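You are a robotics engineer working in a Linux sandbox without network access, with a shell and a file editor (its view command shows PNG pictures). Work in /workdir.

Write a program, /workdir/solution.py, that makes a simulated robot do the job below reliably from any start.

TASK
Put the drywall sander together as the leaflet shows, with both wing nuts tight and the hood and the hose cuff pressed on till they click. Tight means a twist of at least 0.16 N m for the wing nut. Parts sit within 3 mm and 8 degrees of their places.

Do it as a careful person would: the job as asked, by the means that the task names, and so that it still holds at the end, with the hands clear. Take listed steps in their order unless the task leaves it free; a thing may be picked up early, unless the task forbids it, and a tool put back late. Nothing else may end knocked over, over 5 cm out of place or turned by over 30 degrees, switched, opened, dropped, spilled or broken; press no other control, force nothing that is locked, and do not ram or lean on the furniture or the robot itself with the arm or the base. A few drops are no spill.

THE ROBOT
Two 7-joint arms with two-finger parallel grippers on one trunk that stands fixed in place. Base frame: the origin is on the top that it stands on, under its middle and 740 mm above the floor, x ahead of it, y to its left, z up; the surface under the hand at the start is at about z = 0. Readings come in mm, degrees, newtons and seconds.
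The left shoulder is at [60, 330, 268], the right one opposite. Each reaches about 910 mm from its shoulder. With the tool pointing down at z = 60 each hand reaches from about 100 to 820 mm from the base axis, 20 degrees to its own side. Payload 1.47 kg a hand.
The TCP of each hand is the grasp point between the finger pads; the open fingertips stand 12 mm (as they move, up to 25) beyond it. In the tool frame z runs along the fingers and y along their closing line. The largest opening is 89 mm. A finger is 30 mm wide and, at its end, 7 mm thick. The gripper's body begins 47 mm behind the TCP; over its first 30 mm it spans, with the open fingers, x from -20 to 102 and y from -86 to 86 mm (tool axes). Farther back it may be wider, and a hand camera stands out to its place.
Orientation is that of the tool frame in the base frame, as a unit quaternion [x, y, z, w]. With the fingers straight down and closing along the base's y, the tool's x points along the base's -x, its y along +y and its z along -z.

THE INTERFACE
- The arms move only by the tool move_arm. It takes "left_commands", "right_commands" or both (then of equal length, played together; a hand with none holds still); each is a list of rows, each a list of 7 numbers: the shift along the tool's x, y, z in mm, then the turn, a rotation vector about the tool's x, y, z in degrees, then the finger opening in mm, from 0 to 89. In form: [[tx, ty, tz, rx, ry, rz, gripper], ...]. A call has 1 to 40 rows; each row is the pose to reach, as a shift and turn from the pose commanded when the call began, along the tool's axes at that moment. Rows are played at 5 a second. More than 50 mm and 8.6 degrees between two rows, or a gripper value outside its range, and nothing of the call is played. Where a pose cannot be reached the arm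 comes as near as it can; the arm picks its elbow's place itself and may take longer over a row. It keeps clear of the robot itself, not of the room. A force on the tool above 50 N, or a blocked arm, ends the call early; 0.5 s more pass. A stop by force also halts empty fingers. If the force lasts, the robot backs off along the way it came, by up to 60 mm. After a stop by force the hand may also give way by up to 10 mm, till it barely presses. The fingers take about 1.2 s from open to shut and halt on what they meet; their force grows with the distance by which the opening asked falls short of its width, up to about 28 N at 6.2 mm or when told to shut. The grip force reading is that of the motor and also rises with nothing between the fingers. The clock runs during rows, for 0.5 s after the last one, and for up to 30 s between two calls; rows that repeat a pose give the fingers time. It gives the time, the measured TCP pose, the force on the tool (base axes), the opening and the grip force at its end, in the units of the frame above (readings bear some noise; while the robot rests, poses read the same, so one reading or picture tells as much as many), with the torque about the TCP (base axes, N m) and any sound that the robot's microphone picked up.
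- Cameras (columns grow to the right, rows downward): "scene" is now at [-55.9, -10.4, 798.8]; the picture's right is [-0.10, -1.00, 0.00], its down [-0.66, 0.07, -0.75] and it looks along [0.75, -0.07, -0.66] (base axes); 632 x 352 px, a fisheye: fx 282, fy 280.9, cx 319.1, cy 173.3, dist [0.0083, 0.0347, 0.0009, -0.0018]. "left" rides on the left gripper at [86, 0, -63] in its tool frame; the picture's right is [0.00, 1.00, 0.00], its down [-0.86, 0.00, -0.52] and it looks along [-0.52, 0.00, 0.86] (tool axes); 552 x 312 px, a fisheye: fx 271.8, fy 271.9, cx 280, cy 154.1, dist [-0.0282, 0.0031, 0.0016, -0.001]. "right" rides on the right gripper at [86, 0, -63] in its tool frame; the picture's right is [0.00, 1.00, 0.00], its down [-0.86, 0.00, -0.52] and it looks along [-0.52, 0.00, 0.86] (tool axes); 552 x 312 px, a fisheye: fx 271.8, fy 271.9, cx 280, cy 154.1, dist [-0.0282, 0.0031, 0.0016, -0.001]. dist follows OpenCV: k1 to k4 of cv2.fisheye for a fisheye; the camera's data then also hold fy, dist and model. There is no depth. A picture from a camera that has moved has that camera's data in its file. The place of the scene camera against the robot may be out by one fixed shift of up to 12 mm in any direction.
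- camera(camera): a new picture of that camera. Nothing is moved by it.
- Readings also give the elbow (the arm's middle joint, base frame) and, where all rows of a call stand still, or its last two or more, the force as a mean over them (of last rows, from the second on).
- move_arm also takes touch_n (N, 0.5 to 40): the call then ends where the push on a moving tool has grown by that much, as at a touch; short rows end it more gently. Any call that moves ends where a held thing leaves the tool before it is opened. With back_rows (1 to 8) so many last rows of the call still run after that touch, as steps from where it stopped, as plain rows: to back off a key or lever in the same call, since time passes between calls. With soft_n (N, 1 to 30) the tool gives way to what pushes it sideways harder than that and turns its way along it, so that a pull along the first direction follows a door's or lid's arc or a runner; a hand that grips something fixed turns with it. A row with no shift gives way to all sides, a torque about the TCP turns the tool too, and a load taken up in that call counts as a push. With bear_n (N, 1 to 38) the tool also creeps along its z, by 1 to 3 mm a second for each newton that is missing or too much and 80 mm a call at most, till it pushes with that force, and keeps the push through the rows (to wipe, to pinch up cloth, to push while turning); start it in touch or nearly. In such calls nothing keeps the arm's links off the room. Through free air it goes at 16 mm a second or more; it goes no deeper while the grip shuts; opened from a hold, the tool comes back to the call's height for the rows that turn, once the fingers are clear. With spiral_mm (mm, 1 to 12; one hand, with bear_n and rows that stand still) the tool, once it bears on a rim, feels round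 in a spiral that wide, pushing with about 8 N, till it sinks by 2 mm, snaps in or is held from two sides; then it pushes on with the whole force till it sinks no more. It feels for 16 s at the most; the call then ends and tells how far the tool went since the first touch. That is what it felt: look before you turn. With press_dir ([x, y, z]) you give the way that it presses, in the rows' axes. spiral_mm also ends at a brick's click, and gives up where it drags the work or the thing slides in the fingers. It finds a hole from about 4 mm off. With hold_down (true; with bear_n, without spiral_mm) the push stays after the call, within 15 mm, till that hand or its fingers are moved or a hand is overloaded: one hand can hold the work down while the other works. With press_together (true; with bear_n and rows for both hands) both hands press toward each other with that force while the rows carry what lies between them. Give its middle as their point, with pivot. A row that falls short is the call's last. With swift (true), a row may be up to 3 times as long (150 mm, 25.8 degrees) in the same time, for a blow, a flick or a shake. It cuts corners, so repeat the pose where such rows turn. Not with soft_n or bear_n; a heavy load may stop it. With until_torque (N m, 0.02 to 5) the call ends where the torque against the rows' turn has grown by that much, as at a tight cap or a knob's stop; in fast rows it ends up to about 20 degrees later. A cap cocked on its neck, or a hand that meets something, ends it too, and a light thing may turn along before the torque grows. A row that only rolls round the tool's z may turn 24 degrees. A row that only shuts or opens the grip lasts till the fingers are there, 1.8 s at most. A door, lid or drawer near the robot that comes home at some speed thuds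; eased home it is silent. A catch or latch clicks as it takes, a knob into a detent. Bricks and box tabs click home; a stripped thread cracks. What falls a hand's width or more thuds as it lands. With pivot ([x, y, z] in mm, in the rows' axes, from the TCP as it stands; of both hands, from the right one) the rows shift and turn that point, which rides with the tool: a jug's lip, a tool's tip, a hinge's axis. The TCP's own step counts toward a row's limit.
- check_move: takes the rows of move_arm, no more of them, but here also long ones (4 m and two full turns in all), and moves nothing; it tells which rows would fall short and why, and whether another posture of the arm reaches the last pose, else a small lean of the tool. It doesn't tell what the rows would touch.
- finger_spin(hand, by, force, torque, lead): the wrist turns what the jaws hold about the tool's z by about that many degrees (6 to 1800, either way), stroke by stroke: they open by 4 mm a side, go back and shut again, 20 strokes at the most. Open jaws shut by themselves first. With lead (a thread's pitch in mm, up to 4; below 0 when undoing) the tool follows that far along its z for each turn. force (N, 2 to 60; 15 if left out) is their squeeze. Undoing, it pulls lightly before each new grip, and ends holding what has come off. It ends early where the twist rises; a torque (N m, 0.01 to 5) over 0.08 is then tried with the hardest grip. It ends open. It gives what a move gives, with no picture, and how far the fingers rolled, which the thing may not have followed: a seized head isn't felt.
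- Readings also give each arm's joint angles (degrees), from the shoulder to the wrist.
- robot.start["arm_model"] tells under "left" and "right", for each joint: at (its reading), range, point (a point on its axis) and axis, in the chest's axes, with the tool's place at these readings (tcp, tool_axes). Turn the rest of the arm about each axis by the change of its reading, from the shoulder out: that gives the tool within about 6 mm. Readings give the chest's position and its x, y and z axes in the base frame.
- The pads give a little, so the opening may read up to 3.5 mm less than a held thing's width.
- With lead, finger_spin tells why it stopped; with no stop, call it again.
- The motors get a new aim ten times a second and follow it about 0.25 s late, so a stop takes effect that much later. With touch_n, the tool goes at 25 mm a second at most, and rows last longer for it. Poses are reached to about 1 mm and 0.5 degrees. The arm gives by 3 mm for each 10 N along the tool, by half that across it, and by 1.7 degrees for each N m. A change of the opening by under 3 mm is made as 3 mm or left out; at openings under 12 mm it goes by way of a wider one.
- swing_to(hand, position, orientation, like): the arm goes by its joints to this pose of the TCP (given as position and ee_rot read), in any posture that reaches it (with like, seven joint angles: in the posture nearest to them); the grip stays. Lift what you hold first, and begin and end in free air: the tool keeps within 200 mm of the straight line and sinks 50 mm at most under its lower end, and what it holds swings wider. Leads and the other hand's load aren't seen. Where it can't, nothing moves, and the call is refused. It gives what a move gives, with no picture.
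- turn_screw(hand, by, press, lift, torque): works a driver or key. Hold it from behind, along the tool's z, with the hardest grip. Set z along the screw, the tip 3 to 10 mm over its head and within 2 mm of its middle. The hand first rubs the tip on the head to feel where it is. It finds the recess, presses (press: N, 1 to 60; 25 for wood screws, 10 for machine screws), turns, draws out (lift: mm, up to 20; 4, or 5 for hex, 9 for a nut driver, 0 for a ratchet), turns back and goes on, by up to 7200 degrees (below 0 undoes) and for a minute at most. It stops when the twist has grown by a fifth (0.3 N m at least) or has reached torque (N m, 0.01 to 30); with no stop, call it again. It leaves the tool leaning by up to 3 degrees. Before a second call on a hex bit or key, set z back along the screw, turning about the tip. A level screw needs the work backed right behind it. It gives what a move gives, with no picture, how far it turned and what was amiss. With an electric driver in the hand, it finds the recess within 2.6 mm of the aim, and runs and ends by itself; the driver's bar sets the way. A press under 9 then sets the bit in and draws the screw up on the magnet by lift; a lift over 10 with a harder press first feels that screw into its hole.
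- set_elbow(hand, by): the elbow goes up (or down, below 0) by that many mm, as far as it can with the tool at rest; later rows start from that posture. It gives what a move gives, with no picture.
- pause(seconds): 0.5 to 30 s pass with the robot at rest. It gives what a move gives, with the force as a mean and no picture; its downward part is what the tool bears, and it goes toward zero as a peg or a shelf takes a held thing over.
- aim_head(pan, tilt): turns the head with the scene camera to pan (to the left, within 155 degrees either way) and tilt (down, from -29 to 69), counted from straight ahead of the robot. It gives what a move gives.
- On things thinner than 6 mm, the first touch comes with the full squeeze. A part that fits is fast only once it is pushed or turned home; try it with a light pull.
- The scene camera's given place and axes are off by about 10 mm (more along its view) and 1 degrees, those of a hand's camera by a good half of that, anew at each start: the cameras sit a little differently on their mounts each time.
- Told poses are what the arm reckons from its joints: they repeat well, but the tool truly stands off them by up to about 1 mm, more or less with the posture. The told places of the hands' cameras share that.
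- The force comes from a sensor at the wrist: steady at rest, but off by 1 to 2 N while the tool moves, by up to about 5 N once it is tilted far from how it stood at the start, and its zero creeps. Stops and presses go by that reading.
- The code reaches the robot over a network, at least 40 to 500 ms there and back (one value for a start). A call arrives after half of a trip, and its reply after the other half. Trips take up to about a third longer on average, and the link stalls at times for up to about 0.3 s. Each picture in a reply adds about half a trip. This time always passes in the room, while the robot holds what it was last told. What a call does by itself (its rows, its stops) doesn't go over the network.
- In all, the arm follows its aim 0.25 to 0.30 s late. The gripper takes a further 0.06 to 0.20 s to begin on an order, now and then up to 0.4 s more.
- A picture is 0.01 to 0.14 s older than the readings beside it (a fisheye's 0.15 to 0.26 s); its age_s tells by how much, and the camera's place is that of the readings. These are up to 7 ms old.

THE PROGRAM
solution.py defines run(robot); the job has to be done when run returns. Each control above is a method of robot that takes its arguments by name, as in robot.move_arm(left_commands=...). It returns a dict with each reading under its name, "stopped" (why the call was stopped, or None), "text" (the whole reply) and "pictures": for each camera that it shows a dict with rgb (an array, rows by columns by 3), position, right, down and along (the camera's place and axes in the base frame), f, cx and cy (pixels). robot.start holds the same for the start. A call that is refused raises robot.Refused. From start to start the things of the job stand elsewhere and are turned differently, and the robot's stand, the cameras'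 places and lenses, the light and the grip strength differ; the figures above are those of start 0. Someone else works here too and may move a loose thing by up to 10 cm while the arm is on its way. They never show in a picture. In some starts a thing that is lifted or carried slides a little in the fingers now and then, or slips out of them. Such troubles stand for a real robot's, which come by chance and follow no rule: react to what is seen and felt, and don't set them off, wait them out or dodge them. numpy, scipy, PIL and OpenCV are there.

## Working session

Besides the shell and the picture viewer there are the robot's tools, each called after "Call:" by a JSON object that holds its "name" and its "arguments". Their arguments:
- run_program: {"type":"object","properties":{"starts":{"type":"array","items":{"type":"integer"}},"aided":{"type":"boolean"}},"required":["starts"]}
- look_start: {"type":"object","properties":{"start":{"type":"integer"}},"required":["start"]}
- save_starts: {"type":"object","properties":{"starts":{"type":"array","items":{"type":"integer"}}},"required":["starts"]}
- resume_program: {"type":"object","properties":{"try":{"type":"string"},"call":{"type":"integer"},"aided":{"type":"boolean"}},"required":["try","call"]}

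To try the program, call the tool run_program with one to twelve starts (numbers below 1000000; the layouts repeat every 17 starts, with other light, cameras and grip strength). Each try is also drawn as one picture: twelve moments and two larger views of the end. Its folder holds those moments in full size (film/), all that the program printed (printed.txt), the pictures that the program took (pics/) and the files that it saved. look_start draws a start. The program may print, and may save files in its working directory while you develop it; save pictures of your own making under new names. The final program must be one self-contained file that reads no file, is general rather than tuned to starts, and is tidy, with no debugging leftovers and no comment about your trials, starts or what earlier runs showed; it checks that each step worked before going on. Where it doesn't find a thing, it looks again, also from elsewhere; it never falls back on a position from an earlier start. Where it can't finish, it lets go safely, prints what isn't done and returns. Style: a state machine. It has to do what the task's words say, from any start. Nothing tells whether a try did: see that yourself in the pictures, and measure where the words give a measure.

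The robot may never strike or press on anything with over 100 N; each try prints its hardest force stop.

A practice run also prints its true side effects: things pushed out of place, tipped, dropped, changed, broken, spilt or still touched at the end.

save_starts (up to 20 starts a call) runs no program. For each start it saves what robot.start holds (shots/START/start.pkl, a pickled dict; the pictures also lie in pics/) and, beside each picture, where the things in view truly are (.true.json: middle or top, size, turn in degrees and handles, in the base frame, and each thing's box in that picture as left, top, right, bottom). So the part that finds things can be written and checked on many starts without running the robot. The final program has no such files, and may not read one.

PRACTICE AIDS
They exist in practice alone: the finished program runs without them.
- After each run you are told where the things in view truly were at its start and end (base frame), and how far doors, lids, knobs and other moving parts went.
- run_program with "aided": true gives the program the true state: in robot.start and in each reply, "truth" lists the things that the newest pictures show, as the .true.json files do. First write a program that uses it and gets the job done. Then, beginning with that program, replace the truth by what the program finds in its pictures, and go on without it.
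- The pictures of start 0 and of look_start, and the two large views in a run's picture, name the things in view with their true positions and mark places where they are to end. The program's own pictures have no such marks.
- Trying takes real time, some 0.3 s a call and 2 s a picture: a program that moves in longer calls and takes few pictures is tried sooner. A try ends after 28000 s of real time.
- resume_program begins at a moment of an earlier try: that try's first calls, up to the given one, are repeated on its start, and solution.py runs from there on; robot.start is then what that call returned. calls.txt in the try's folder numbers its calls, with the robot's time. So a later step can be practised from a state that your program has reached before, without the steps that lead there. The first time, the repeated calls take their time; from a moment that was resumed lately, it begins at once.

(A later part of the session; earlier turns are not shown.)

View /workdir/pics/grid1.png

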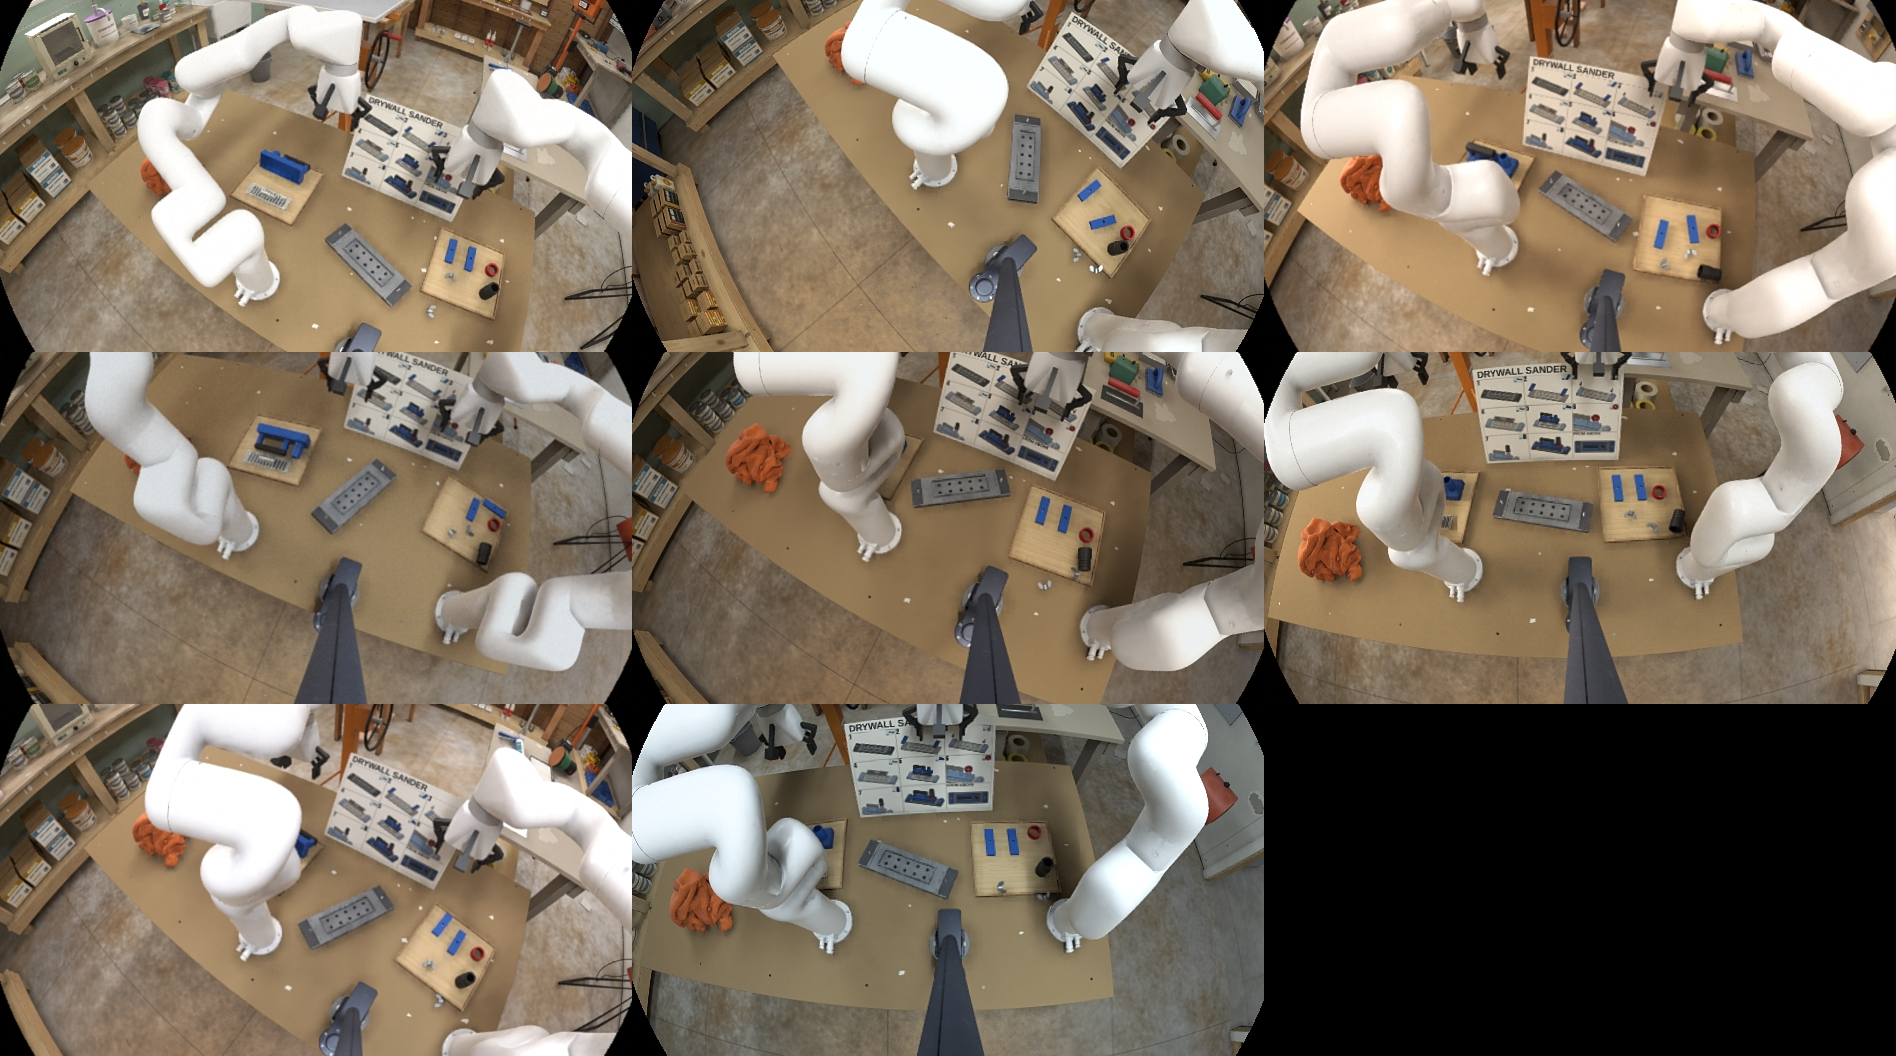

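```bash
mkdir -p /workdir/dev; cd /workdir; cat > dev/lib0.py <<'E'
import numpy as np, cv2, pickle, json
from scipy.spatial.transform import Rotation as Rot
def rv(v): return Rot.from_rotvec(np.radians(v)).as_matrix()
def rz(a): return rv([0,0,a])
DOWN=np.diag([-1.,1.,-1.])
def down(yaw=0,pitch=0): return rz(yaw)@rv([0,-pitch,0])@DOWN
class X:
    def __init__(s,robot):
        s.r=robot; s.last=robot.start; s.grip={h:89. for h in('left','right')}; s.n=0
        for h in s.grip:
            if s.last[h+'_grip_width']<85: s.grip[h]=0.
    def call(s,name,**k):
        s.last=getattr(s.r,name)(**k); return s.last
    def pose(s,h):
        return Rot.from_quat(s.last[h+'_ee_rot']).as_matrix(),np.array(s.last[h+'_position'])
    def rows(s,h,R,p,step=40,turn=8,g=None):
        R0,p0=s.pose(h); d=R0.T@(np.array(p)-p0); w=np.degrees(Rot.from_matrix(R0.T@R).as_rotvec())
        n=int(max(1,np.ceil(np.linalg.norm(d)/step),np.ceil(np.linalg.norm(w)/turn)))
        return [[*map(float,d*i/n),*map(float,w*i/n),float(s.grip[h])] for i in range(1,n+1)]
    def go(s,h,R=None,p=None,g=None,step=40,turn=8,hold=0,**k):
        if g is not None: s.grip[h]=g
        if R is None: R=s.pose(h)[0]
        if p is None: p=s.pose(h)[1]
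        while True:
            rows=s.rows(h,R,p,step,turn); rows+=[rows[-1]]*hold
            o=s.call('move_arm',**{h+'_commands':rows[:40]},**k)
            if len(rows)<=40 or o['stopped']: break
        Rn,pn=s.pose(h)
        print('go',h,np.round(p,1),'->',pn,'rot err %.1f'%np.degrees(Rot.from_matrix(Rn.T@R).magnitude()),'F',o[h+'_contact_force'],'w',o[h+'_grip_width'],o['stopped'],list(o['pictures']))
        return o
    def pic(s,c,name=None):
        o=s.r.camera(camera=c); p=o['pictures'][c]
        s.n+=1
        pickle.dump(dict(p,truth=o.get('truth'),tool=s.pose(c) if c!='scene' else None),open(f'{name or s.n}.pkl','wb'))
        return p
    def look(s,h,cam,at,yawref=None):
        al=np.array(at,float)-cam; al/=np.linalg.norm(al)
        y=np.cross([0,0,1.],al) if yawref is None else rz(yawref)@[0,1.,0]
        y=y-al*(y@al); y/=np.linalg.norm(y); dn=np.cross(al,y)
        C=np.array([[0,1,0],[-.857,0,-.516],[-.516,0,.857]]).T
        R=np.c_[y,dn,al]@C.T
        return s.go(h,R,cam-R@[86,0,-63])
def things(o,name): return [t for t in o['truth'] if t['name']==name]
E
cat > dev/e1.py <<'E'
def run(robot):
    x=X(robot)
    print(type(robot.start['truth']))
    c=np.array([608.,202,133]); n=np.array([-.89,0,.45]); up=np.array([.45,0,.89]); lf=np.array([0,1.,0])
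    c=np.array([578.,202,133])
    x.go('right',down(),[350,-250,300])
    x.look('left',c+n*260,c); o=x.last; print(o['text']); x.pic('left','all')
    for u in (85,0,-70):
        for v in (130,0,-130):
            at=c+up*u+lf*v
            x.look('left',at+n*165+up*15,at-up*15); x.pic('left',f'l_{u}_{v}')
    print(x.last.keys())
E
cat dev/lib0.py dev/e1.py > solution.py
```

```text
(no output)
```

Call:
{"name": "run_program", "arguments": {"starts": [0], "aided": true}}

```text
start 0: the program ran to its end; ended at 23 s after 21 calls; force stops 0; side effects: none; picture: runs/003_start0/film.png
truly, at the start (base frame, mm): sander plate middle [397.0, 150.0, 17.0], turned -70.0 degrees; clamp bar middle [405.0, -115.0, 11.0], turned -90.0 degrees; dust grid middle [301.0, 474.0, 17.0], turned -92.0 degrees; clamp bar middle [414.0, -167.0, 11.0], turned 72.0 degrees; suction ring middle [424.0, -230.0, 15.0], turned 178.0 degrees; wing nut middle [214.0, -248.0, 8.0], turned 53.0 degrees; sander hood middle [406.0, 471.0, 46.0], turned -92.0 degrees; wing nut middle [269.0, -168.0, 13.0], turned 95.0 degrees; hose cuff middle [281.0, -261.0, 26.0], turned 77.0 degrees; sander hood board middle [361.0, 472.0, 6.0], turned -92.0 degrees; sander parts board middle [360.0, -185.0, 6.0], turned -90.0 degrees; sander leaflet middle [608.0, 202.0, 133.0], turned -88.0 degrees
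truly, at the end (base frame, mm): sander plate middle [397.0, 150.0, 17.0], turned -70.0 degrees; clamp bar middle [405.0, -115.0, 11.0], turned -90.0 degrees; dust grid middle [301.0, 474.0, 17.0], turned -92.0 degrees; clamp bar middle [414.0, -167.0, 11.0], turned 72.0 degrees; suction ring middle [424.0, -230.0, 15.0], turned 178.0 degrees; wing nut middle [214.0, -248.0, 8.0], turned 53.0 degrees; sander hood middle [406.0, 471.0, 46.0], turned -92.0 degrees; wing nut middle [269.0, -168.0, 13.0], turned 95.0 degrees; hose cuff middle [281.0, -261.0, 26.0], turned 77.0 degrees; sander leaflet middle [608.0, 202.0, 133.0], turned -88.0 degrees; sander parts board middle [360.0, -185.0, 6.0], turned -90.0 degrees; sander hood board middle [361.0, 472.0, 6.0], turned -92.0 degrees
<class 'list'>
go right [ 350 -250  300] -> [ 349.  -250.5  299.7] rot err 0.2 F [0.1, -0.2, 0.0] w 88.8 None []
go left [453.  202.  242.4] -> [452.5 202.5 242.9] rot err 0.3 F [0.5, 1.7, -1.2] w 88.8 None []
time_s: 3.9
left_position: [452.5, 202.5, 242.9]
left_ee_rot: [-0.001, 0.961, 0.002, 0.276]
left_contact_force: [0.5, 1.7, -1.2]
left_ft_torque: [-0.21, -0.05, -0.15]
left_grip_width: 88.8
left_grasp_force: 0.1
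left_joint angles: [-33.2, -49.1, 54.3, 151.4, 48.5, 37.2, 166.9]
left_elbow: [-85.1, 184.1, 482.8]
right_position: [349.4, -249.9, 300.0]
right_ee_rot: [0.001, 1.0, 0.0, 0.0]
right_contact_force: [0.1, -0.2, -0.1]
right_ft_torque: [0.04, 0.02, 0.0]
right_grip_width: 88.8
right_grasp_force: 0.0
right_joint angles: [28.4, -36.0, -9.7, 136.5, -5.8, 79.1, -158.3]
right_elbow: [-50.9, -399.9, 535.0]
left joints allow a turn about the tool's z of: [360.0, -20.0]
chest position: [0.1, -0.1, 268.2]
chest axes: [[1.0, 0.0, 0.0], [0.0, 1.0, 0.0], [0.0, 0.0, 1.0]]
head pan, tilt: [-5.7, 41.2]
go left [579.4 332.  269.7] -> [580.6 331.3 269.4] rot err 0.5 F [0.2, 1.2, 0.1] w 88.8 None []
go left [579.4 202.  269.7] -> [579.4 201.8 269.1] rot err 0.2 F [0.3, 1.3, -0.4] w 88.8 None []
go left [579.4  72.  269.7] -> [579.9  72.8 269.3] rot err 0.5 F [0.2, 1.2, -0.7] w 88.8 None []
go left [541.2 332.  194.1] -> [542.7 331.9 192.9] rot err 0.5 F [-0.5, 1.6, -0.6] w 88.8 None []
go left [541.2 202.  194.1] -> [540.9 201.6 193.7] rot err 0.4 F [0.2, 1.1, -0.8] w 88.8 None []
go left [541.2  72.  194.1] -> [541.6  72.5 194.7] rot err 0.2 F [0.0, 1.2, -0.5] w 88.8 None []
go left [509.7 332.  131.8] -> [509.7 331.1 131.2] rot err 0.3 F [0.0, 1.2, -0.7] w 88.8 None []
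go left [509.7 202.  131.8] -> [508.9 203.7 132.1] rot err 0.2 F [0.1, 1.3, -0.9] w 88.8 None []
go left [509.7  72.  131.8] -> [509.5  71.  131.1] rot err 0.3 F [0.0, 1.1, -0.5] w 88.8 None []
dict_keys(['stopped', 'text', 'time_s', 'left_position', 'left_ee_rot', 'left_contact_force', 'left_ft_torque', 'left_grip_width', 'left_grasp_force', 'left_joint angles', 'left_elbow', 'right_position', 'right_ee_rot', 'right_contact_force', 'right_ft_torque', 'right_grip_width', 'right_grasp_force', 'right_joint angles', 'right_elbow', "left joints allow a turn about the tool's z of", 'chest position', 'chest axes', 'head pan, tilt', 'truth', 'pictures'])
```

```bash
cd /workdir; ls runs/003_start0 runs/003_start0/pics | head -50; cat runs/003_start0/calls.txt | head -5 | cut -c1-300
cat > dev/vis.py <<'E'
import numpy as np, cv2, pickle
def project(p,P):
    P=np.asarray(P,float); d=P-p['position']
    x=d@p['right'];y=d@p['down'];z=d@p['along']
    r=np.hypot(x,y)+1e-12; th=np.arctan2(r,z); k=p['dist']; t2=th*th
    td=th*(1+t2*(k[0]+t2*(k[1]+t2*(k[2]+t2*k[3]))))
    return np.stack([p['cx']+p['f']*td*x/r,p['cy']+p['fy']*td*y/r],-1)
def ray(p,uv):
    uv=np.asarray(uv,float); a=(uv[...,0]-p['cx'])/p['f']; b=(uv[...,1]-p['cy'])/p['fy']
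    td=np.hypot(a,b)+1e-12; th=td.copy(); k=p['dist']
    for _ in range(8):
        t2=th*th; th=td/(1+t2*(k[0]+t2*(k[1]+t2*(k[2]+t2*k[3]))))
    s=np.sin(th)/td
    return (a*s)[...,None]*p['right']+(b*s)[...,None]*p['down']+np.cos(th)[...,None]*p['along']
def plane(p,o,ex,ey,w,h,s):
    u,v=np.meshgrid((np.arange(int(w*s))+.5)/s-w/2,(np.arange(int(h*s))+.5)/s-h/2)
    uv=project(p,np.array(o)+u[...,None]*np.array(ex)+v[...,None]*np.array(ey)).astype(np.float32)
    return cv2.remap(p['rgb'][...,::-1].copy(),uv[...,0],uv[...,1],cv2.INTER_CUBIC)
def load(f): return pickle.load(open(f,'rb'))
E
cd dev; python3 - <<'E'
from vis import *
c=np.array([578.,202,133]); up=np.array([.45,0,.89]); lf=np.array([0,1.,0])
R=[]
for u in (85,0,-70):
    r=[]
    for v in (130,0,-130):
        p=load(f'../runs/003_start0/l_{u}_{v}.pkl')
        r.append(cv2.resize(p['rgb'][::-1,::-1,::-1][40:312,96:456],None,fx=1.8,fy=1.8,interpolation=cv2.INTER_CUBIC))
    R.append(np.hstack(r))
cv2.imwrite('../pics/a.png',np.vstack(R))
E
```

```text
runs/003_start0:
all.pkl
calls.txt
film
film.png
l_-70_-130.pkl
l_-70_0.pkl
l_-70_130.pkl
l_0_-130.pkl
l_0_0.pkl
l_0_130.pkl
l_85_-130.pkl
l_85_0.pkl
l_85_130.pkl
pics
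printed.txt
solution.py

runs/003_start0/pics:
000_left.json
000_left.png
000_right.json
000_right.png
000_scene.json
000_scene.png
003_left.json
003_left.png
006_left.json
006_left.png
008_left.json
008_left.png
010_left.json
010_left.png
013_left.json
013_left.png
015_left.json
015_left.png
017_left.json
017_left.png
020_left.json
020_left.png
022_left.json
022_left.png
024_left.json
024_left.png
1 2.0 s move_arm
2 3.9 s move_arm
3 4.0 s camera
4 5.8 s move_arm
5 5.9 s camera
```

View /workdir/pics/a.png

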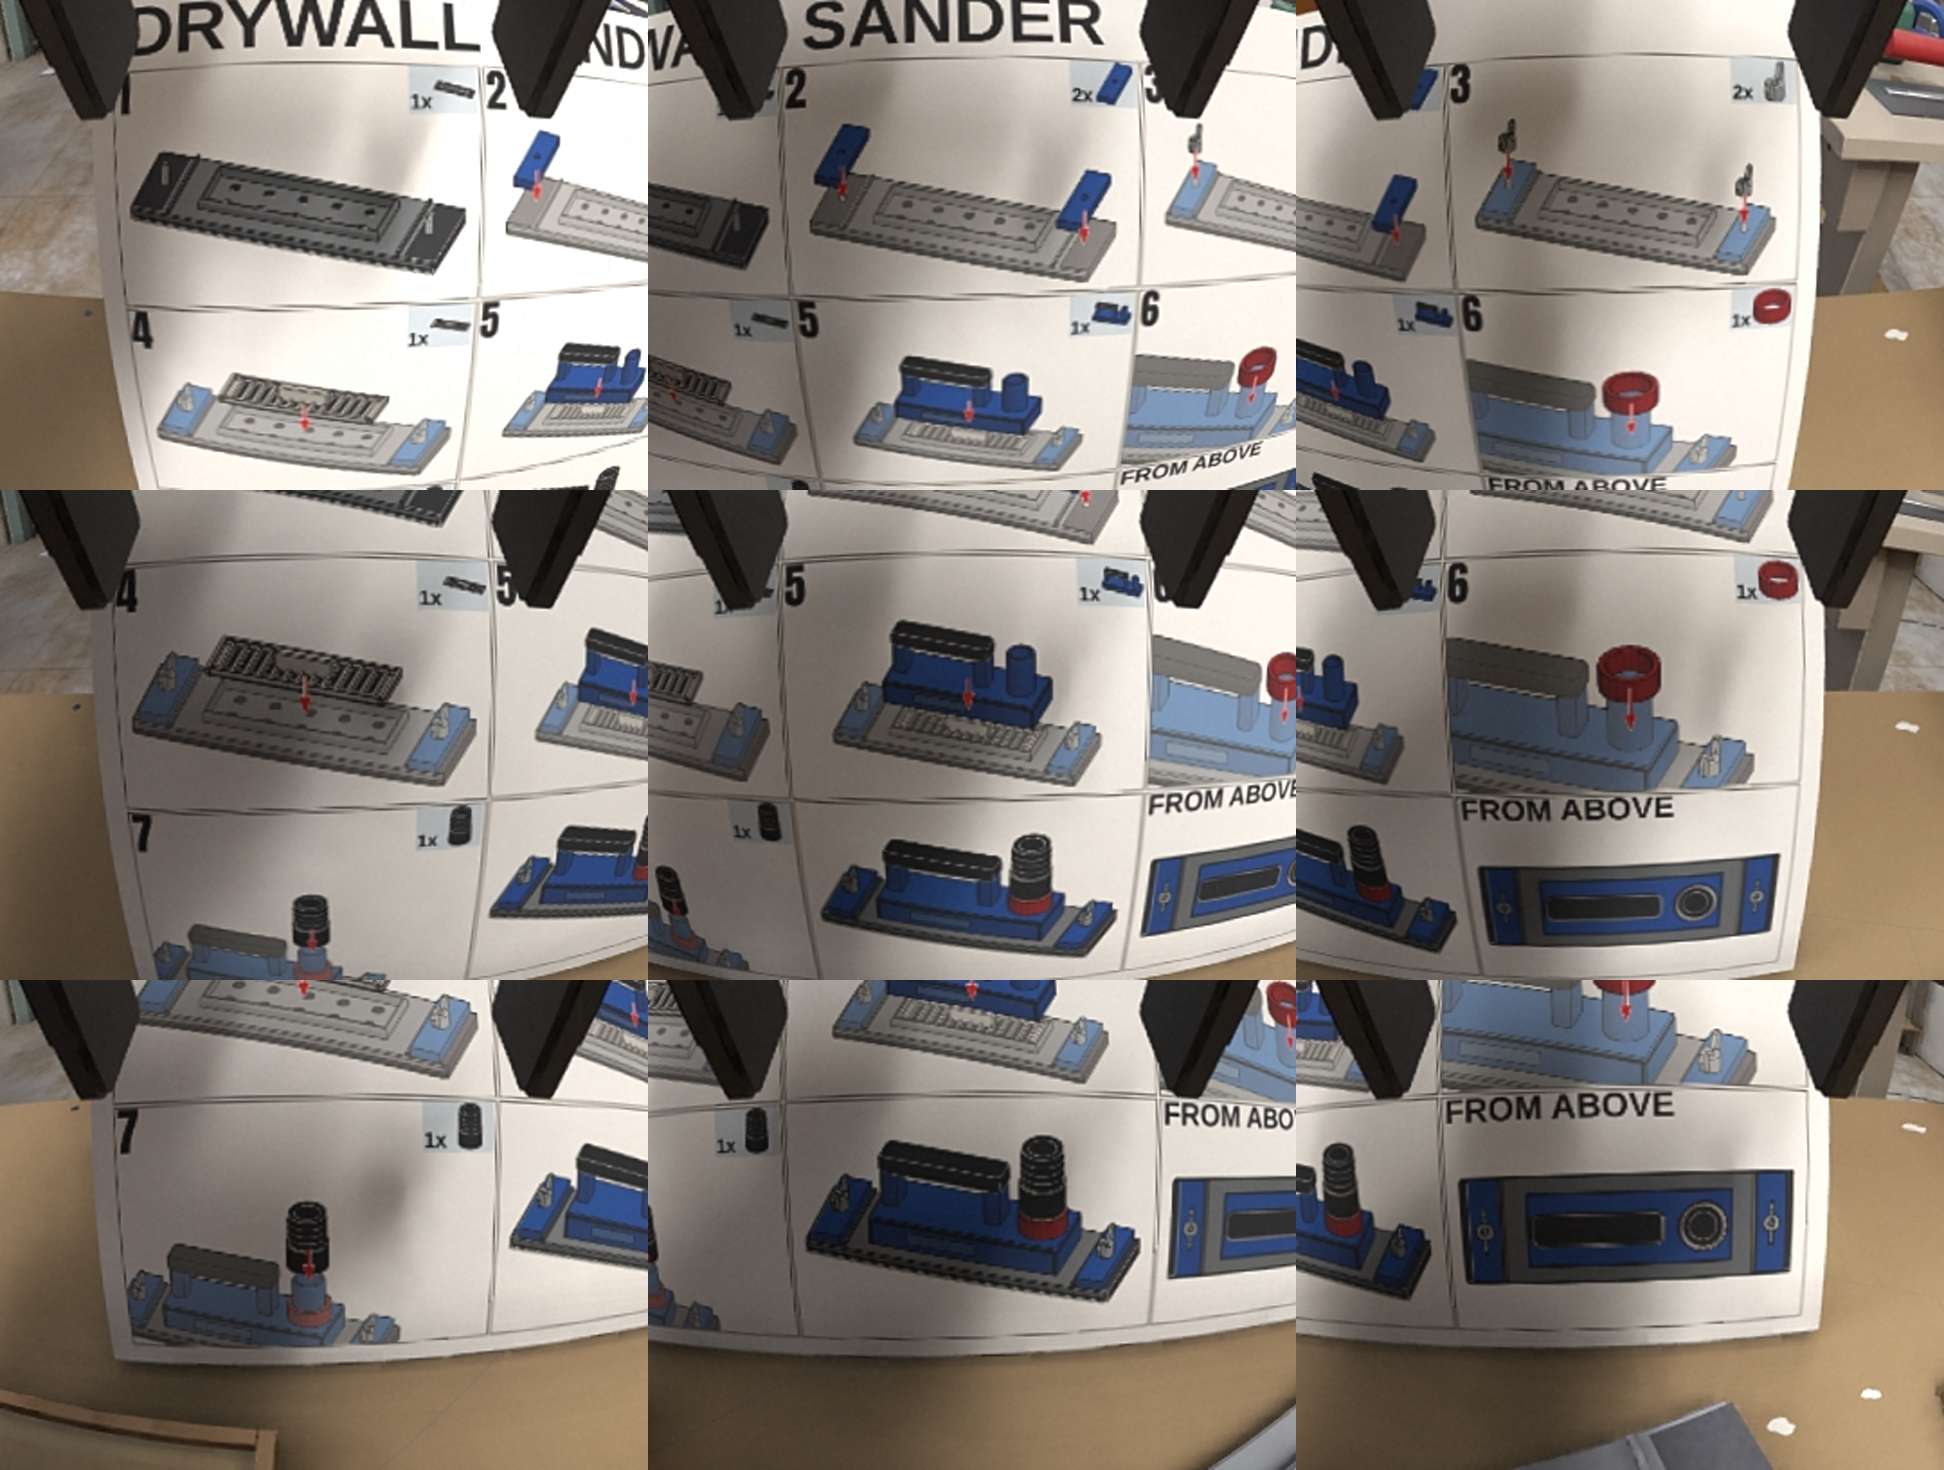

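```bash
cd /workdir; cat > dev/e1.py <<'E'
def run(robot):
    x=X(robot)
    def views(h,name,c,vs):
        c=np.array(c,float)
        for i,(yaw,el,d) in enumerate(vs):
            al=rz(yaw)@[np.cos(np.radians(el)),0,-np.sin(np.radians(el))]
            x.look(h,c-al*d,c,yawref=yaw); x.pic(h,f'{name}_{i}')
    x.go('left',down(),[350,450,300])
    views('right','nut1',[269,-168,13],[(0,90,170),(0,60,150),(60,60,150),(90,40,150),(0,35,150)])
    views('right','nut2',[214,-248,8],[(53,90,170),(53,55,150),(100,50,150)])
    views('right','cuff',[281,-261,26],[(77,90,190),(77,45,170),(0,55,170)])
    views('right','ring',[424,-230,15],[(0,90,170),(0,45,150)])
    views('right','bar',[405,-115,11],[(0,90,170),(20,45,150)])
    x.go('right',down(),[350,-150,250])
    views('right','plate',[397,150,17],[(20,90,250),(20,55,200),(90,50,230)])
    views('right','stud',[397+120*.342,150-120*.94,17],[(20,90,170),(20,40,150),(100,45,150)])
    x.go('right',down(),[350,-250,250])
    views('left','grid',[301,474,17],[(0,90,190),(0,50,170),(-60,50,190)])
    x.go('left',down(),[350,450,300])
    views('left','hood',[406,471,46],[(0,90,230),(0,40,200),(-60,50,230)])
E
cat dev/lib0.py dev/e1.py > solution.py
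```

```text
(no output)
```

Call:
{"name": "run_program", "arguments": {"starts": [0], "aided": true}}

```text
start 0: the program ran to its end; ended at 74 s after 58 calls; force stops 0; side effects: none; picture: runs/004_start0/film.png
truly, at the start (base frame, mm): sander plate middle [397.0, 150.0, 17.0], turned -70.0 degrees; clamp bar middle [405.0, -115.0, 11.0], turned -90.0 degrees; dust grid middle [301.0, 474.0, 17.0], turned -92.0 degrees; clamp bar middle [414.0, -167.0, 11.0], turned 72.0 degrees; suction ring middle [424.0, -230.0, 15.0], turned 178.0 degrees; wing nut middle [214.0, -248.0, 8.0], turned 53.0 degrees; sander hood middle [406.0, 471.0, 46.0], turned -92.0 degrees; wing nut middle [269.0, -168.0, 13.0], turned 95.0 degrees; hose cuff middle [281.0, -261.0, 26.0], turned 77.0 degrees; sander hood board middle [361.0, 472.0, 6.0], turned -92.0 degrees; sander parts board middle [360.0, -185.0, 6.0], turned -90.0 degrees; sander leaflet middle [608.0, 202.0, 133.0], turned -88.0 degrees
truly, at the end (base frame, mm): sander plate middle [397.0, 150.0, 17.0], turned -70.0 degrees; clamp bar middle [405.0, -115.0, 11.0], turned -90.0 degrees; dust grid middle [301.0, 474.0, 17.0], turned -92.0 degrees; clamp bar middle [414.0, -167.0, 11.0], turned 72.0 degrees; suction ring middle [424.0, -230.0, 15.0], turned 178.0 degrees; wing nut middle [214.0, -248.0, 8.0], turned 53.0 degrees; sander hood middle [406.0, 471.0, 46.0], turned -92.0 degrees; wing nut middle [269.0, -168.0, 13.0], turned 95.0 degrees; hose cuff middle [281.0, -261.0, 26.0], turned 77.0 degrees; sander hood board middle [361.0, 472.0, 6.0], turned -92.0 degrees; sander parts board middle [360.0, -185.0, 6.0], turned -90.0 degrees; sander leaflet middle [608.0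, 202.0, 133.0], turned -88.0 degrees; orange crew t-shirt middle [192.0, 843.0, 44.0], its own corners (two of the hem, then the upper outer ends) [[98.0, 835.0, 3.0], [202.0, 862.0, 2.0], [111.0, 714.0, 12.0], [123.0, 902.0, 1.0]], the middle of its top edge [302.0, 811.0, 4.0], 12% lying open
8 -215.1   79.6] -> [ 238.5 -214.8   80.1] rot err 0.6 F [0.0, 0.0, -0.1] w 88.8 None []
go right [ 216.5 -244.7   73.9] -> [ 217.4 -244.7   73.6] rot err 0.5 F [-0.2, 0.1, 0.1] w 88.8 None []
go right [ 214.3 -249.6   74. ] -> [ 217.2 -246.3   73.7] rot err 34.2 F [0.2, -0.1, -0.2] w 88.8 None []
go right [ 290.3 -220.9  117.6] -> [ 290.3 -220.6  118.4] rot err 0.3 F [-0.5, -0.3, 0.0] w 88.8 None []
go right [ 276.2 -282.   105.8] -> [ 280.8 -259.   111. ] rot err 15.9 F [0.0, -0.2, -0.1] w 88.8 None []
go right [ 273.7 -261.   108.3] -> [ 273.7 -261.3  108.1] rot err 0.5 F [-0.1, -0.3, 0.2] w 88.8 None []
go right [ 465.2 -230.    86.6] -> [ 464.6 -229.8   86.8] rot err 0.2 F [-0.1, -0.3, 0.0] w 88.8 None []
go right [ 416.6 -230.    80.6] -> [ 417.3 -229.5   80.9] rot err 0.3 F [0.1, -0.4, 0.2] w 88.8 None []
go right [ 446.2 -115.    82.6] -> [ 446.4 -115.5   83.1] rot err 0.5 F [-0.1, 0.1, 0.1] w 88.8 None []
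go right [ 398.1 -117.5   76.6] -> [ 398.  -117.6   76.9] rot err 0.3 F [0.0, -0.4, 0.0] w 88.8 None []
go right [ 350 -150  250] -> [ 349.6 -149.5  249.8] rot err 0.4 F [0.3, -0.2, 0.0] w 88.8 None []
go right [435.7 164.1 168.6] -> [427.8 139.5 173.8] rot err 2.7 F [-0.1, -0.1, 0.2] w 88.8 None []
go right [373.9 141.6 123.9] -> [374.  141.3 123.8] rot err 0.2 F [-0.3, -0.2, 0.1] w 88.8 None []
go right [397.   96.9 144.3] -> [396.2  97.1 144.8] rot err 0.2 F [-0.1, -0.2, 0.1] w 88.8 None []
go right [476.7  51.3  88.6] -> [477.5  51.1  88.9] rot err 0.2 F [-0.2, -0.2, 0.2] w 88.8 None []
go right [425.8  32.7  81.7] -> [426.   32.9  81.4] rot err 0.3 F [0.1, -0.5, 0.1] w 88.8 None []
go right [439.3  29.9  82.6] -> [436.9  30.7  82.5] rot err 16.8 F [-0.1, -0.5, 0.3] w 88.8 None []
go right [ 350 -250  250] -> [ 349.7 -250.3  250.8] rot err 0.2 F [0.1, -0.1, 0.5] w 88.8 None []
go left [342.2 474.  108.6] -> [342.4 474.5 108.6] rot err 0.2 F [-0.6, -1.3, 1.2] w 88.8 None []
go left [286.5 474.   98.4] -> [286.3 473.7  98.8] rot err 0.3 F [-0.6, 0.4, -0.2] w 88.8 None []
go left [287.3 497.7 113.7] -> [287.  497.8 113.4] rot err 0.1 F [0.1, 0.5, -0.5] w 88.8 None []
go left [350 450 300] -> [349.3 449.5 301.1] rot err 0.4 F [-0.3, -0.2, -0.1] w 88.8 None []
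go left [447.2 471.  177.6] -> [447.6 471.8 177. ] rot err 0.1 F [-1.4, -2.0, 1.0] w 88.8 None []
go left [354.6 471.  142.9] -> [354.  470.7 143.6] rot err 0.1 F [0.5, 1.4, -0.2] w 88.8 None []
go left [379.5 516.9 173.3] -> [379.1 517.1 172.9] rot err 0.1 F [0.3, 0.6, -0.3] w 88.8 None []
```

```bash
cd /workdir/dev; cat >> vis.py <<'E'
def crop(p,c,half,out=400,name=None):
    """virtual pinhole view centred on point c, half-width in mm at c"""
    al=np.array(c,float)-p['position']; d=np.linalg.norm(al); al/=d
    ex=p['right']-al*(p['right']@al); ex/=np.linalg.norm(ex); ey=np.cross(al,ex)
    im=plane(p,c,-ex,-ey,2*half,2*half,out/(2*half)+1e-9)
    if name: cv2.putText(im,name,(3,14),0,.5,(0,255,255),1)
    return im
def sheet(ims,n,f='/workdir/pics/a.png'):
    h=max(i.shape[0] for i in ims); w=max(i.shape[1] for i in ims)
    ims=[cv2.copyMakeBorder(i,0,h-i.shape[0],0,w-i.shape[1],0) for i in ims]
    ims+= [np.zeros_like(ims[0])]*(-len(ims)%n)
    cv2.imwrite(f,np.vstack([np.hstack(ims[i:i+n]) for i in range(0,len(ims),n)]))
E
python3 - <<'E'
from vis import *
D='../runs/004_start0/'
ims=[]
for n,c,k,h in [('nut1',[269,-168,13],5,28),('nut2',[214,-248,8],3,28),('cuff',[281,-261,26],3,48),('ring',[424,-230,15],2,32),('bar',[405,-115,11],2,50)]:
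    for i in range(k): ims.append(crop(load(D+f'{n}_{i}.pkl'),c,h,320,f'{n}{i}'))
sheet(ims,5)
ims=[]
for n,c,k,h in [('plate',[397,150,17],3,150),('stud',[397+120*.342,150-120*.94,17],3,55),('grid',[301,474,17],3,85),('hood',[406,471,46],3,100)]:
    for i in range(k): ims.append(crop(load(D+f'{n}_{i}.pkl'),c,h,520,f'{n}{i}')[80:440])
sheet(ims,3,'../pics/b.png')
E
```

```text
(no output)
```

View /workdir/pics/a.png

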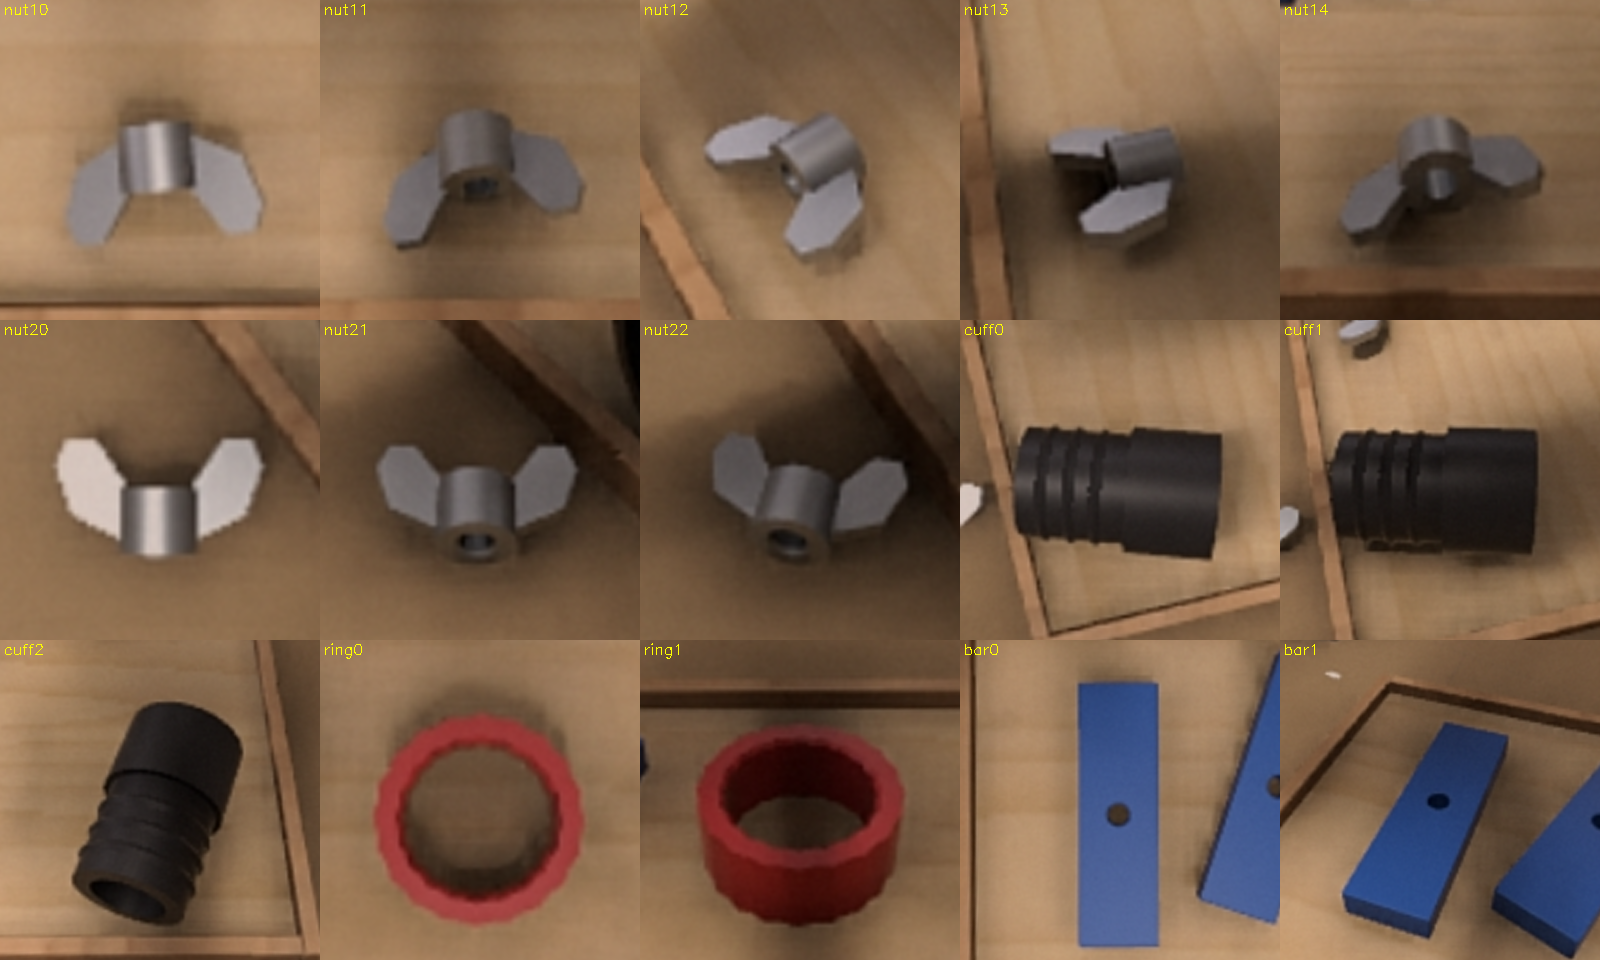

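View /workdir/pics/b.png

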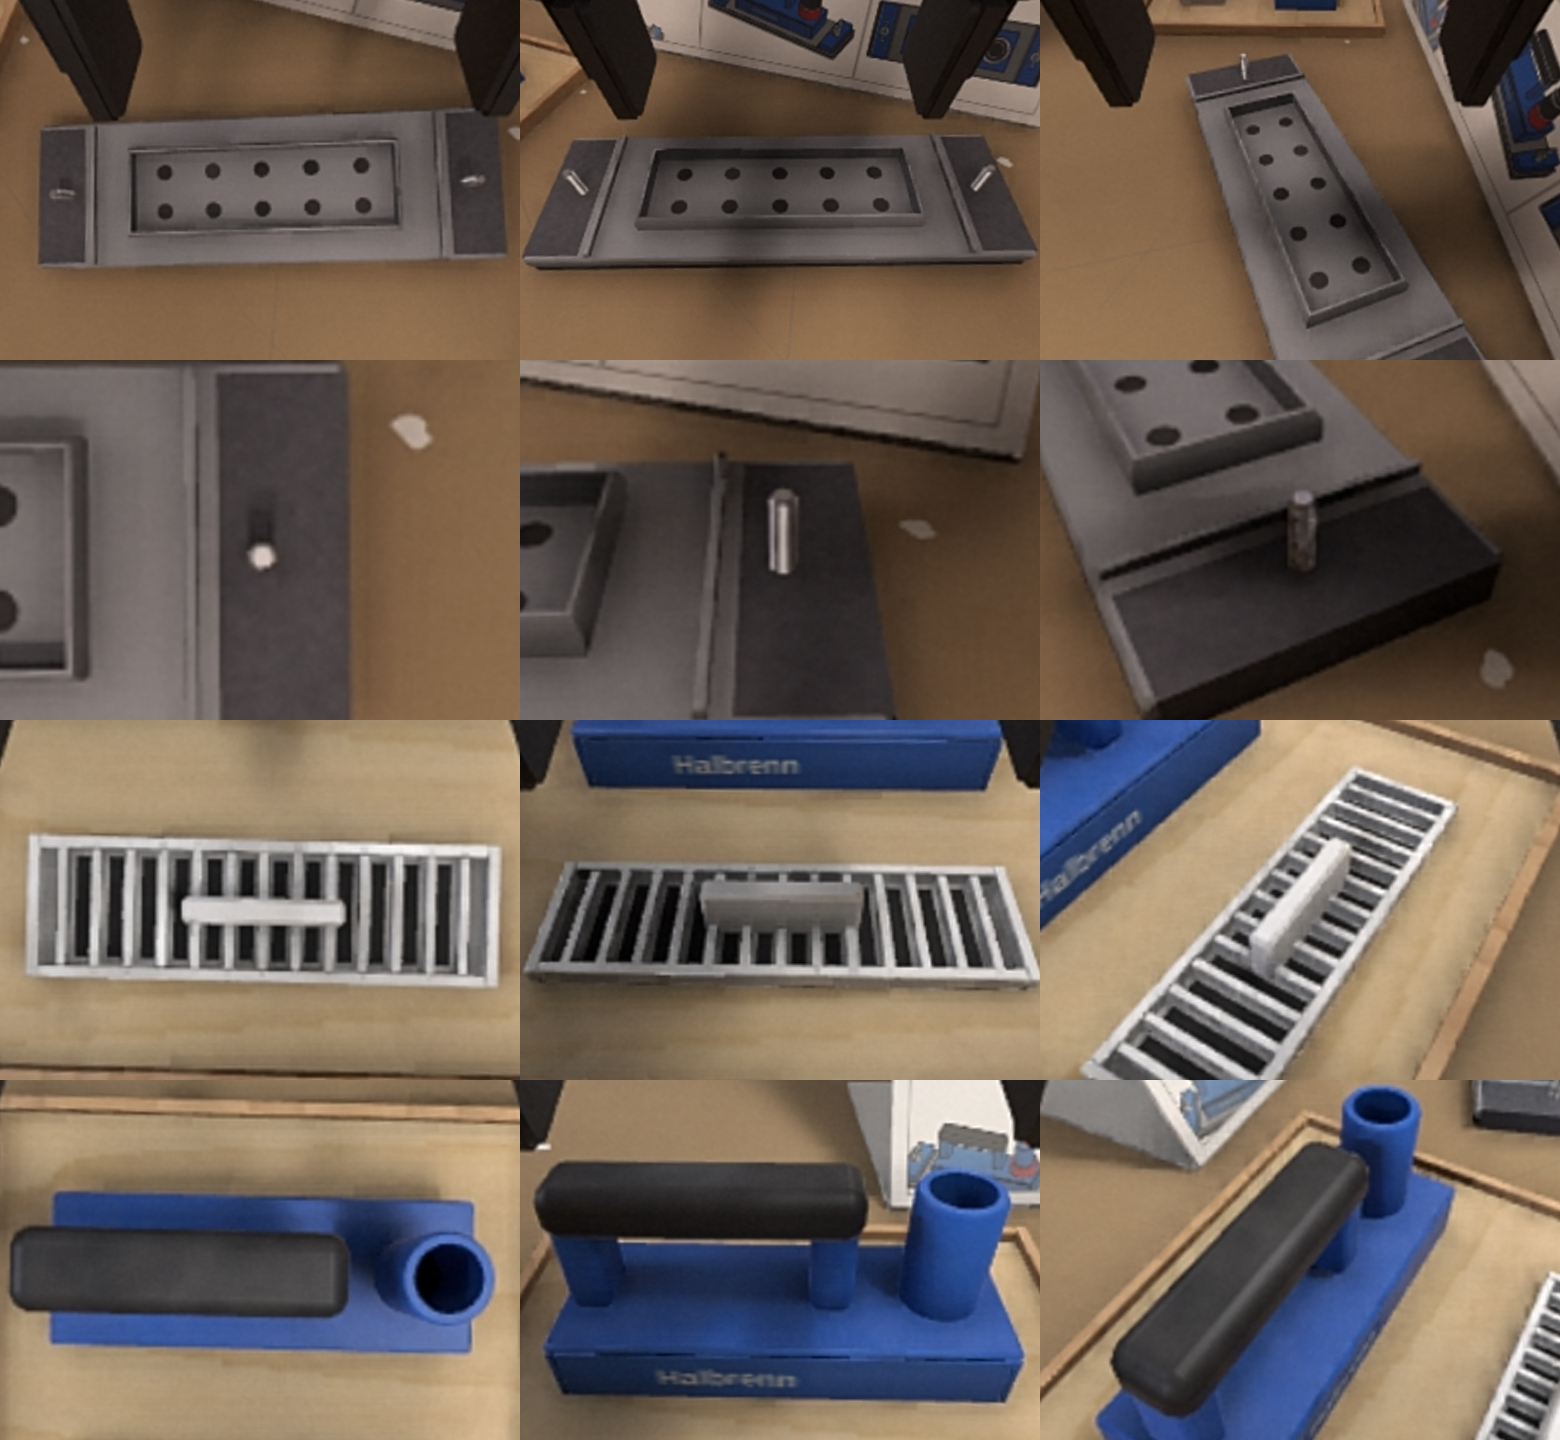

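```bash
cd /workdir; cat > dev/e1.py <<'E'
def run(robot):
    x=X(robot)
    def brief(o,keys=None):
        print({k:v for k,v in o.items() if k not in('text','truth','pictures','chest axes','chest position') and not k.startswith('left')})
    o=robot.check_move(right_commands=[[0,0,0,0,0,-100,89],[0,0,0,0,0,-300,89]]); print(o['text'][:900]); print(list(o))
    o=robot.check_move(right_commands=[[0,0,0,0,0,100,89],[0,0,0,0,0,300,89]]); print(o['text'][:900])
    o=robot.check_move(right_commands=[[390,0,0,0,0,0,89]]); print(o['text'][:900])
    x.go('left',down(),[350,450,300])
    q=Rot.from_matrix(down(180-20)).as_quat()
    o=x.call('swing_to',hand='right',position=[300,-200,250],orientation=list(map(float,q)),like=[28,-30,0,130,0,70,0]); brief(o)
    for k in range(3):
        x.go('right',down(160),[300,-200,200],hold=0)
    print(x.call('pause',seconds=.5)['right_position'])
    for d in (0.3,0.3,0.3,-.5,-.5,1,1):
        o=x.call('move_arm',right_commands=[[d,0,0,0,0,0,89]]); print(d,o['right_position'],o['right_ee_rot'],o['time_s'])
    # touch table with several openings and tilts
    for g,pitch in((89,0),(0,0),(40,0),(40,20),(40,-30),(40,-45),(40,-60)):
        x.go('right',down(90,pitch),[240,-10,50],g=g,hold=4)
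        o=x.go('right',down(90,pitch),[240,-10,0],touch_n=2,step=4)
        print(o['right_joint angles'])
        x.go('right',None,[240,-10,50])
    x.go('right',down(90,0),[300,0,200],g=40)
    c=np.array([300,0,215.])
    x.look('left',c+[0,230,40],c,yawref=-90); x.pic('left','g0')
    x.go('right',down(180,0),[300,0,200],g=40); x.pic('left','g1')
    x.go('right',down(180,0),[300,0,200],g=89,hold=4); x.pic('left','g2')
    x.go('right',down(180,0),[300,0,200],g=0,hold=6); x.pic('left','g3'); x.pic('right','g4')
    x.look('left',c+[0,400,100],c+[0,0,80],yawref=-90); x.pic('left','g5')
    x.look('left',np.array([330,250,200]),[0,0,100],yawref=-140); x.pic('left','g6')
E
cat dev/lib0.py dev/e1.py > solution.py
```

```text
(no output)
```

Call:
{"name": "run_program", "arguments": {"starts": [0]}}

```text
start 0: the program ran to its end; ended at 73 s after 51 calls; force stops 0; side effects: none; picture: runs/005_start0/film.png
truly, at the start (base frame, mm): sander plate middle [397.0, 150.0, 17.0], turned -70.0 degrees; clamp bar middle [405.0, -115.0, 11.0], turned -90.0 degrees; dust grid middle [301.0, 474.0, 17.0], turned -92.0 degrees; clamp bar middle [414.0, -167.0, 11.0], turned 72.0 degrees; suction ring middle [424.0, -230.0, 15.0], turned 178.0 degrees; wing nut middle [214.0, -248.0, 8.0], turned 53.0 degrees; sander hood middle [406.0, 471.0, 46.0], turned -92.0 degrees; wing nut middle [269.0, -168.0, 13.0], turned 95.0 degrees; hose cuff middle [281.0, -261.0, 26.0], turned 77.0 degrees; sander hood board middle [361.0, 472.0, 6.0], turned -92.0 degrees; sander parts board middle [360.0, -185.0, 6.0], turned -90.0 degrees; sander leaflet middle [608.0, 202.0, 133.0], turned -88.0 degrees
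truly, at the end (base frame, mm): sander plate middle [397.0, 150.0, 17.0], turned -70.0 degrees; clamp bar middle [405.0, -115.0, 11.0], turned -90.0 degrees; dust grid middle [301.0, 474.0, 17.0], turned -92.0 degrees; clamp bar middle [414.0, -167.0, 11.0], turned 72.0 degrees; suction ring middle [424.0, -230.0, 15.0], turned 178.0 degrees; wing nut middle [214.0, -248.0, 8.0], turned 53.0 degrees; sander hood middle [406.0, 471.0, 46.0], turned -92.0 degrees; wing nut middle [269.0, -168.0, 13.0], turned 95.0 degrees; hose cuff middle [281.0, -261.0, 26.0], turned 77.0 degrees; sander parts board middle [360.0, -185.0, 6.0], turned -90.0 degrees; sander hood board middle [361.0, 472.0, 6.0], turned -92.0 degrees; sander leaflet middle [608.0, 202.0, 133.0], turned -88.0 degrees
-10   0] -> [239.7  -9.7  27.7] rot err 0.2 F [-1.0, -0.6, 1.9] w 40.1 stopped in row 8 (right hand): the force on the tool changed by as much as was asked; the commanded pose now lies on the row's line, as far along as the tool got []
[-5.8, 9.3, 70.4, 159.0, 52.4, 0.2, 100.6]
go right [240 -10  50] -> [240.1 -10.5  50.3] rot err 0.2 F [0.0, -0.4, 0.1] w 40.1 None []
go right [240 -10  50] -> [239.6 -10.1  49.9] rot err 0.5 F [0.1, -0.3, -0.1] w 40.1 None []
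go right [240 -10   0] -> [240.2  -9.3  28.5] rot err 0.3 F [-0.3, 0.1, 0.8] w 40.1 stopped in row 8 (right hand): the force on the tool changed by as much as was asked; the commanded pose now lies on the row's line, as far along as the tool got []
[-50.7, -48.2, 113.9, 122.8, 31.3, 69.2, 130.7]
go right [240 -10  50] -> [239.8 -11.   49.6] rot err 0.0 F [0.2, -0.4, 0.2] w 40.1 None []
go right [240 -10  50] -> [240.5  -9.5  50.3] rot err 0.1 F [0.0, -0.1, -0.2] w 40.1 None []
go right [240 -10   0] -> [239.6  -9.   28. ] rot err 0.1 F [-0.4, 0.4, 1.3] w 40.1 stopped in row 8 (right hand): the force on the tool changed by as much as was asked; the commanded pose now lies on the row's line, as far along as the tool got []
[-57.3, -58.1, 118.6, 108.9, 25.8, 84.4, 133.8]
go right [240 -10  50] -> [239.7 -10.4  49.6] rot err 0.1 F [0.0, -0.3, 0.3] w 40.1 None []
go right [240 -10  50] -> [240.4  -9.6  50.1] rot err 0.4 F [0.1, -0.3, -0.1] w 40.1 None []
go right [240 -10   0] -> [239.9  -9.9  25. ] rot err 0.4 F [-0.6, -0.4, 0.9] w 40.1 stopped in row 9 (right hand): the force on the tool changed by as much as was asked; the commanded pose now lies on the row's line, as far along as the tool got []
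[-71.7, -59.3, 134.5, 94.9, 11.2, 96.1, 143.8]
go right [240 -10  50] -> [240.4 -10.9  49.6] rot err 0.3 F [-0.1, -0.3, -0.1] w 40.1 None []
go right [300   0 200] -> [3.005e+02 2.000e-01 2.005e+02] rot err 0.3 F [0.4, 0.1, 0.2] w 40.1 None []
go left [300.  126.  278.7] -> [299.8 126.4 278.7] rot err 0.1 F [1.0, 1.7, -1.1] w 88.8 None []
go right [300   0 200] -> [299.9  -0.  199.8] rot err 0.4 F [0.0, -0.3, 0.1] w 40.1 None []
go right [300   0 200] -> [2.999e+02 1.000e-01 2.003e+02] rot err 0.4 F [0.1, -0.2, 0.0] w 88.8 None []
go right [300   0 200] -> [299.8  -0.  200. ] rot err 0.4 F [0.1, -0.2, 0.3] w 0.0 None []
go left [300.  299.7 351.2] -> [300.  300.  351.1] rot err 0.2 F [1.6, 1.7, -1.1] w 88.8 None []
go left [246.4 186.  216.9] -> [246.7 186.  216.7] rot err 0.4 F [0.0, -0.9, 0.4] w 88.8 None []
```

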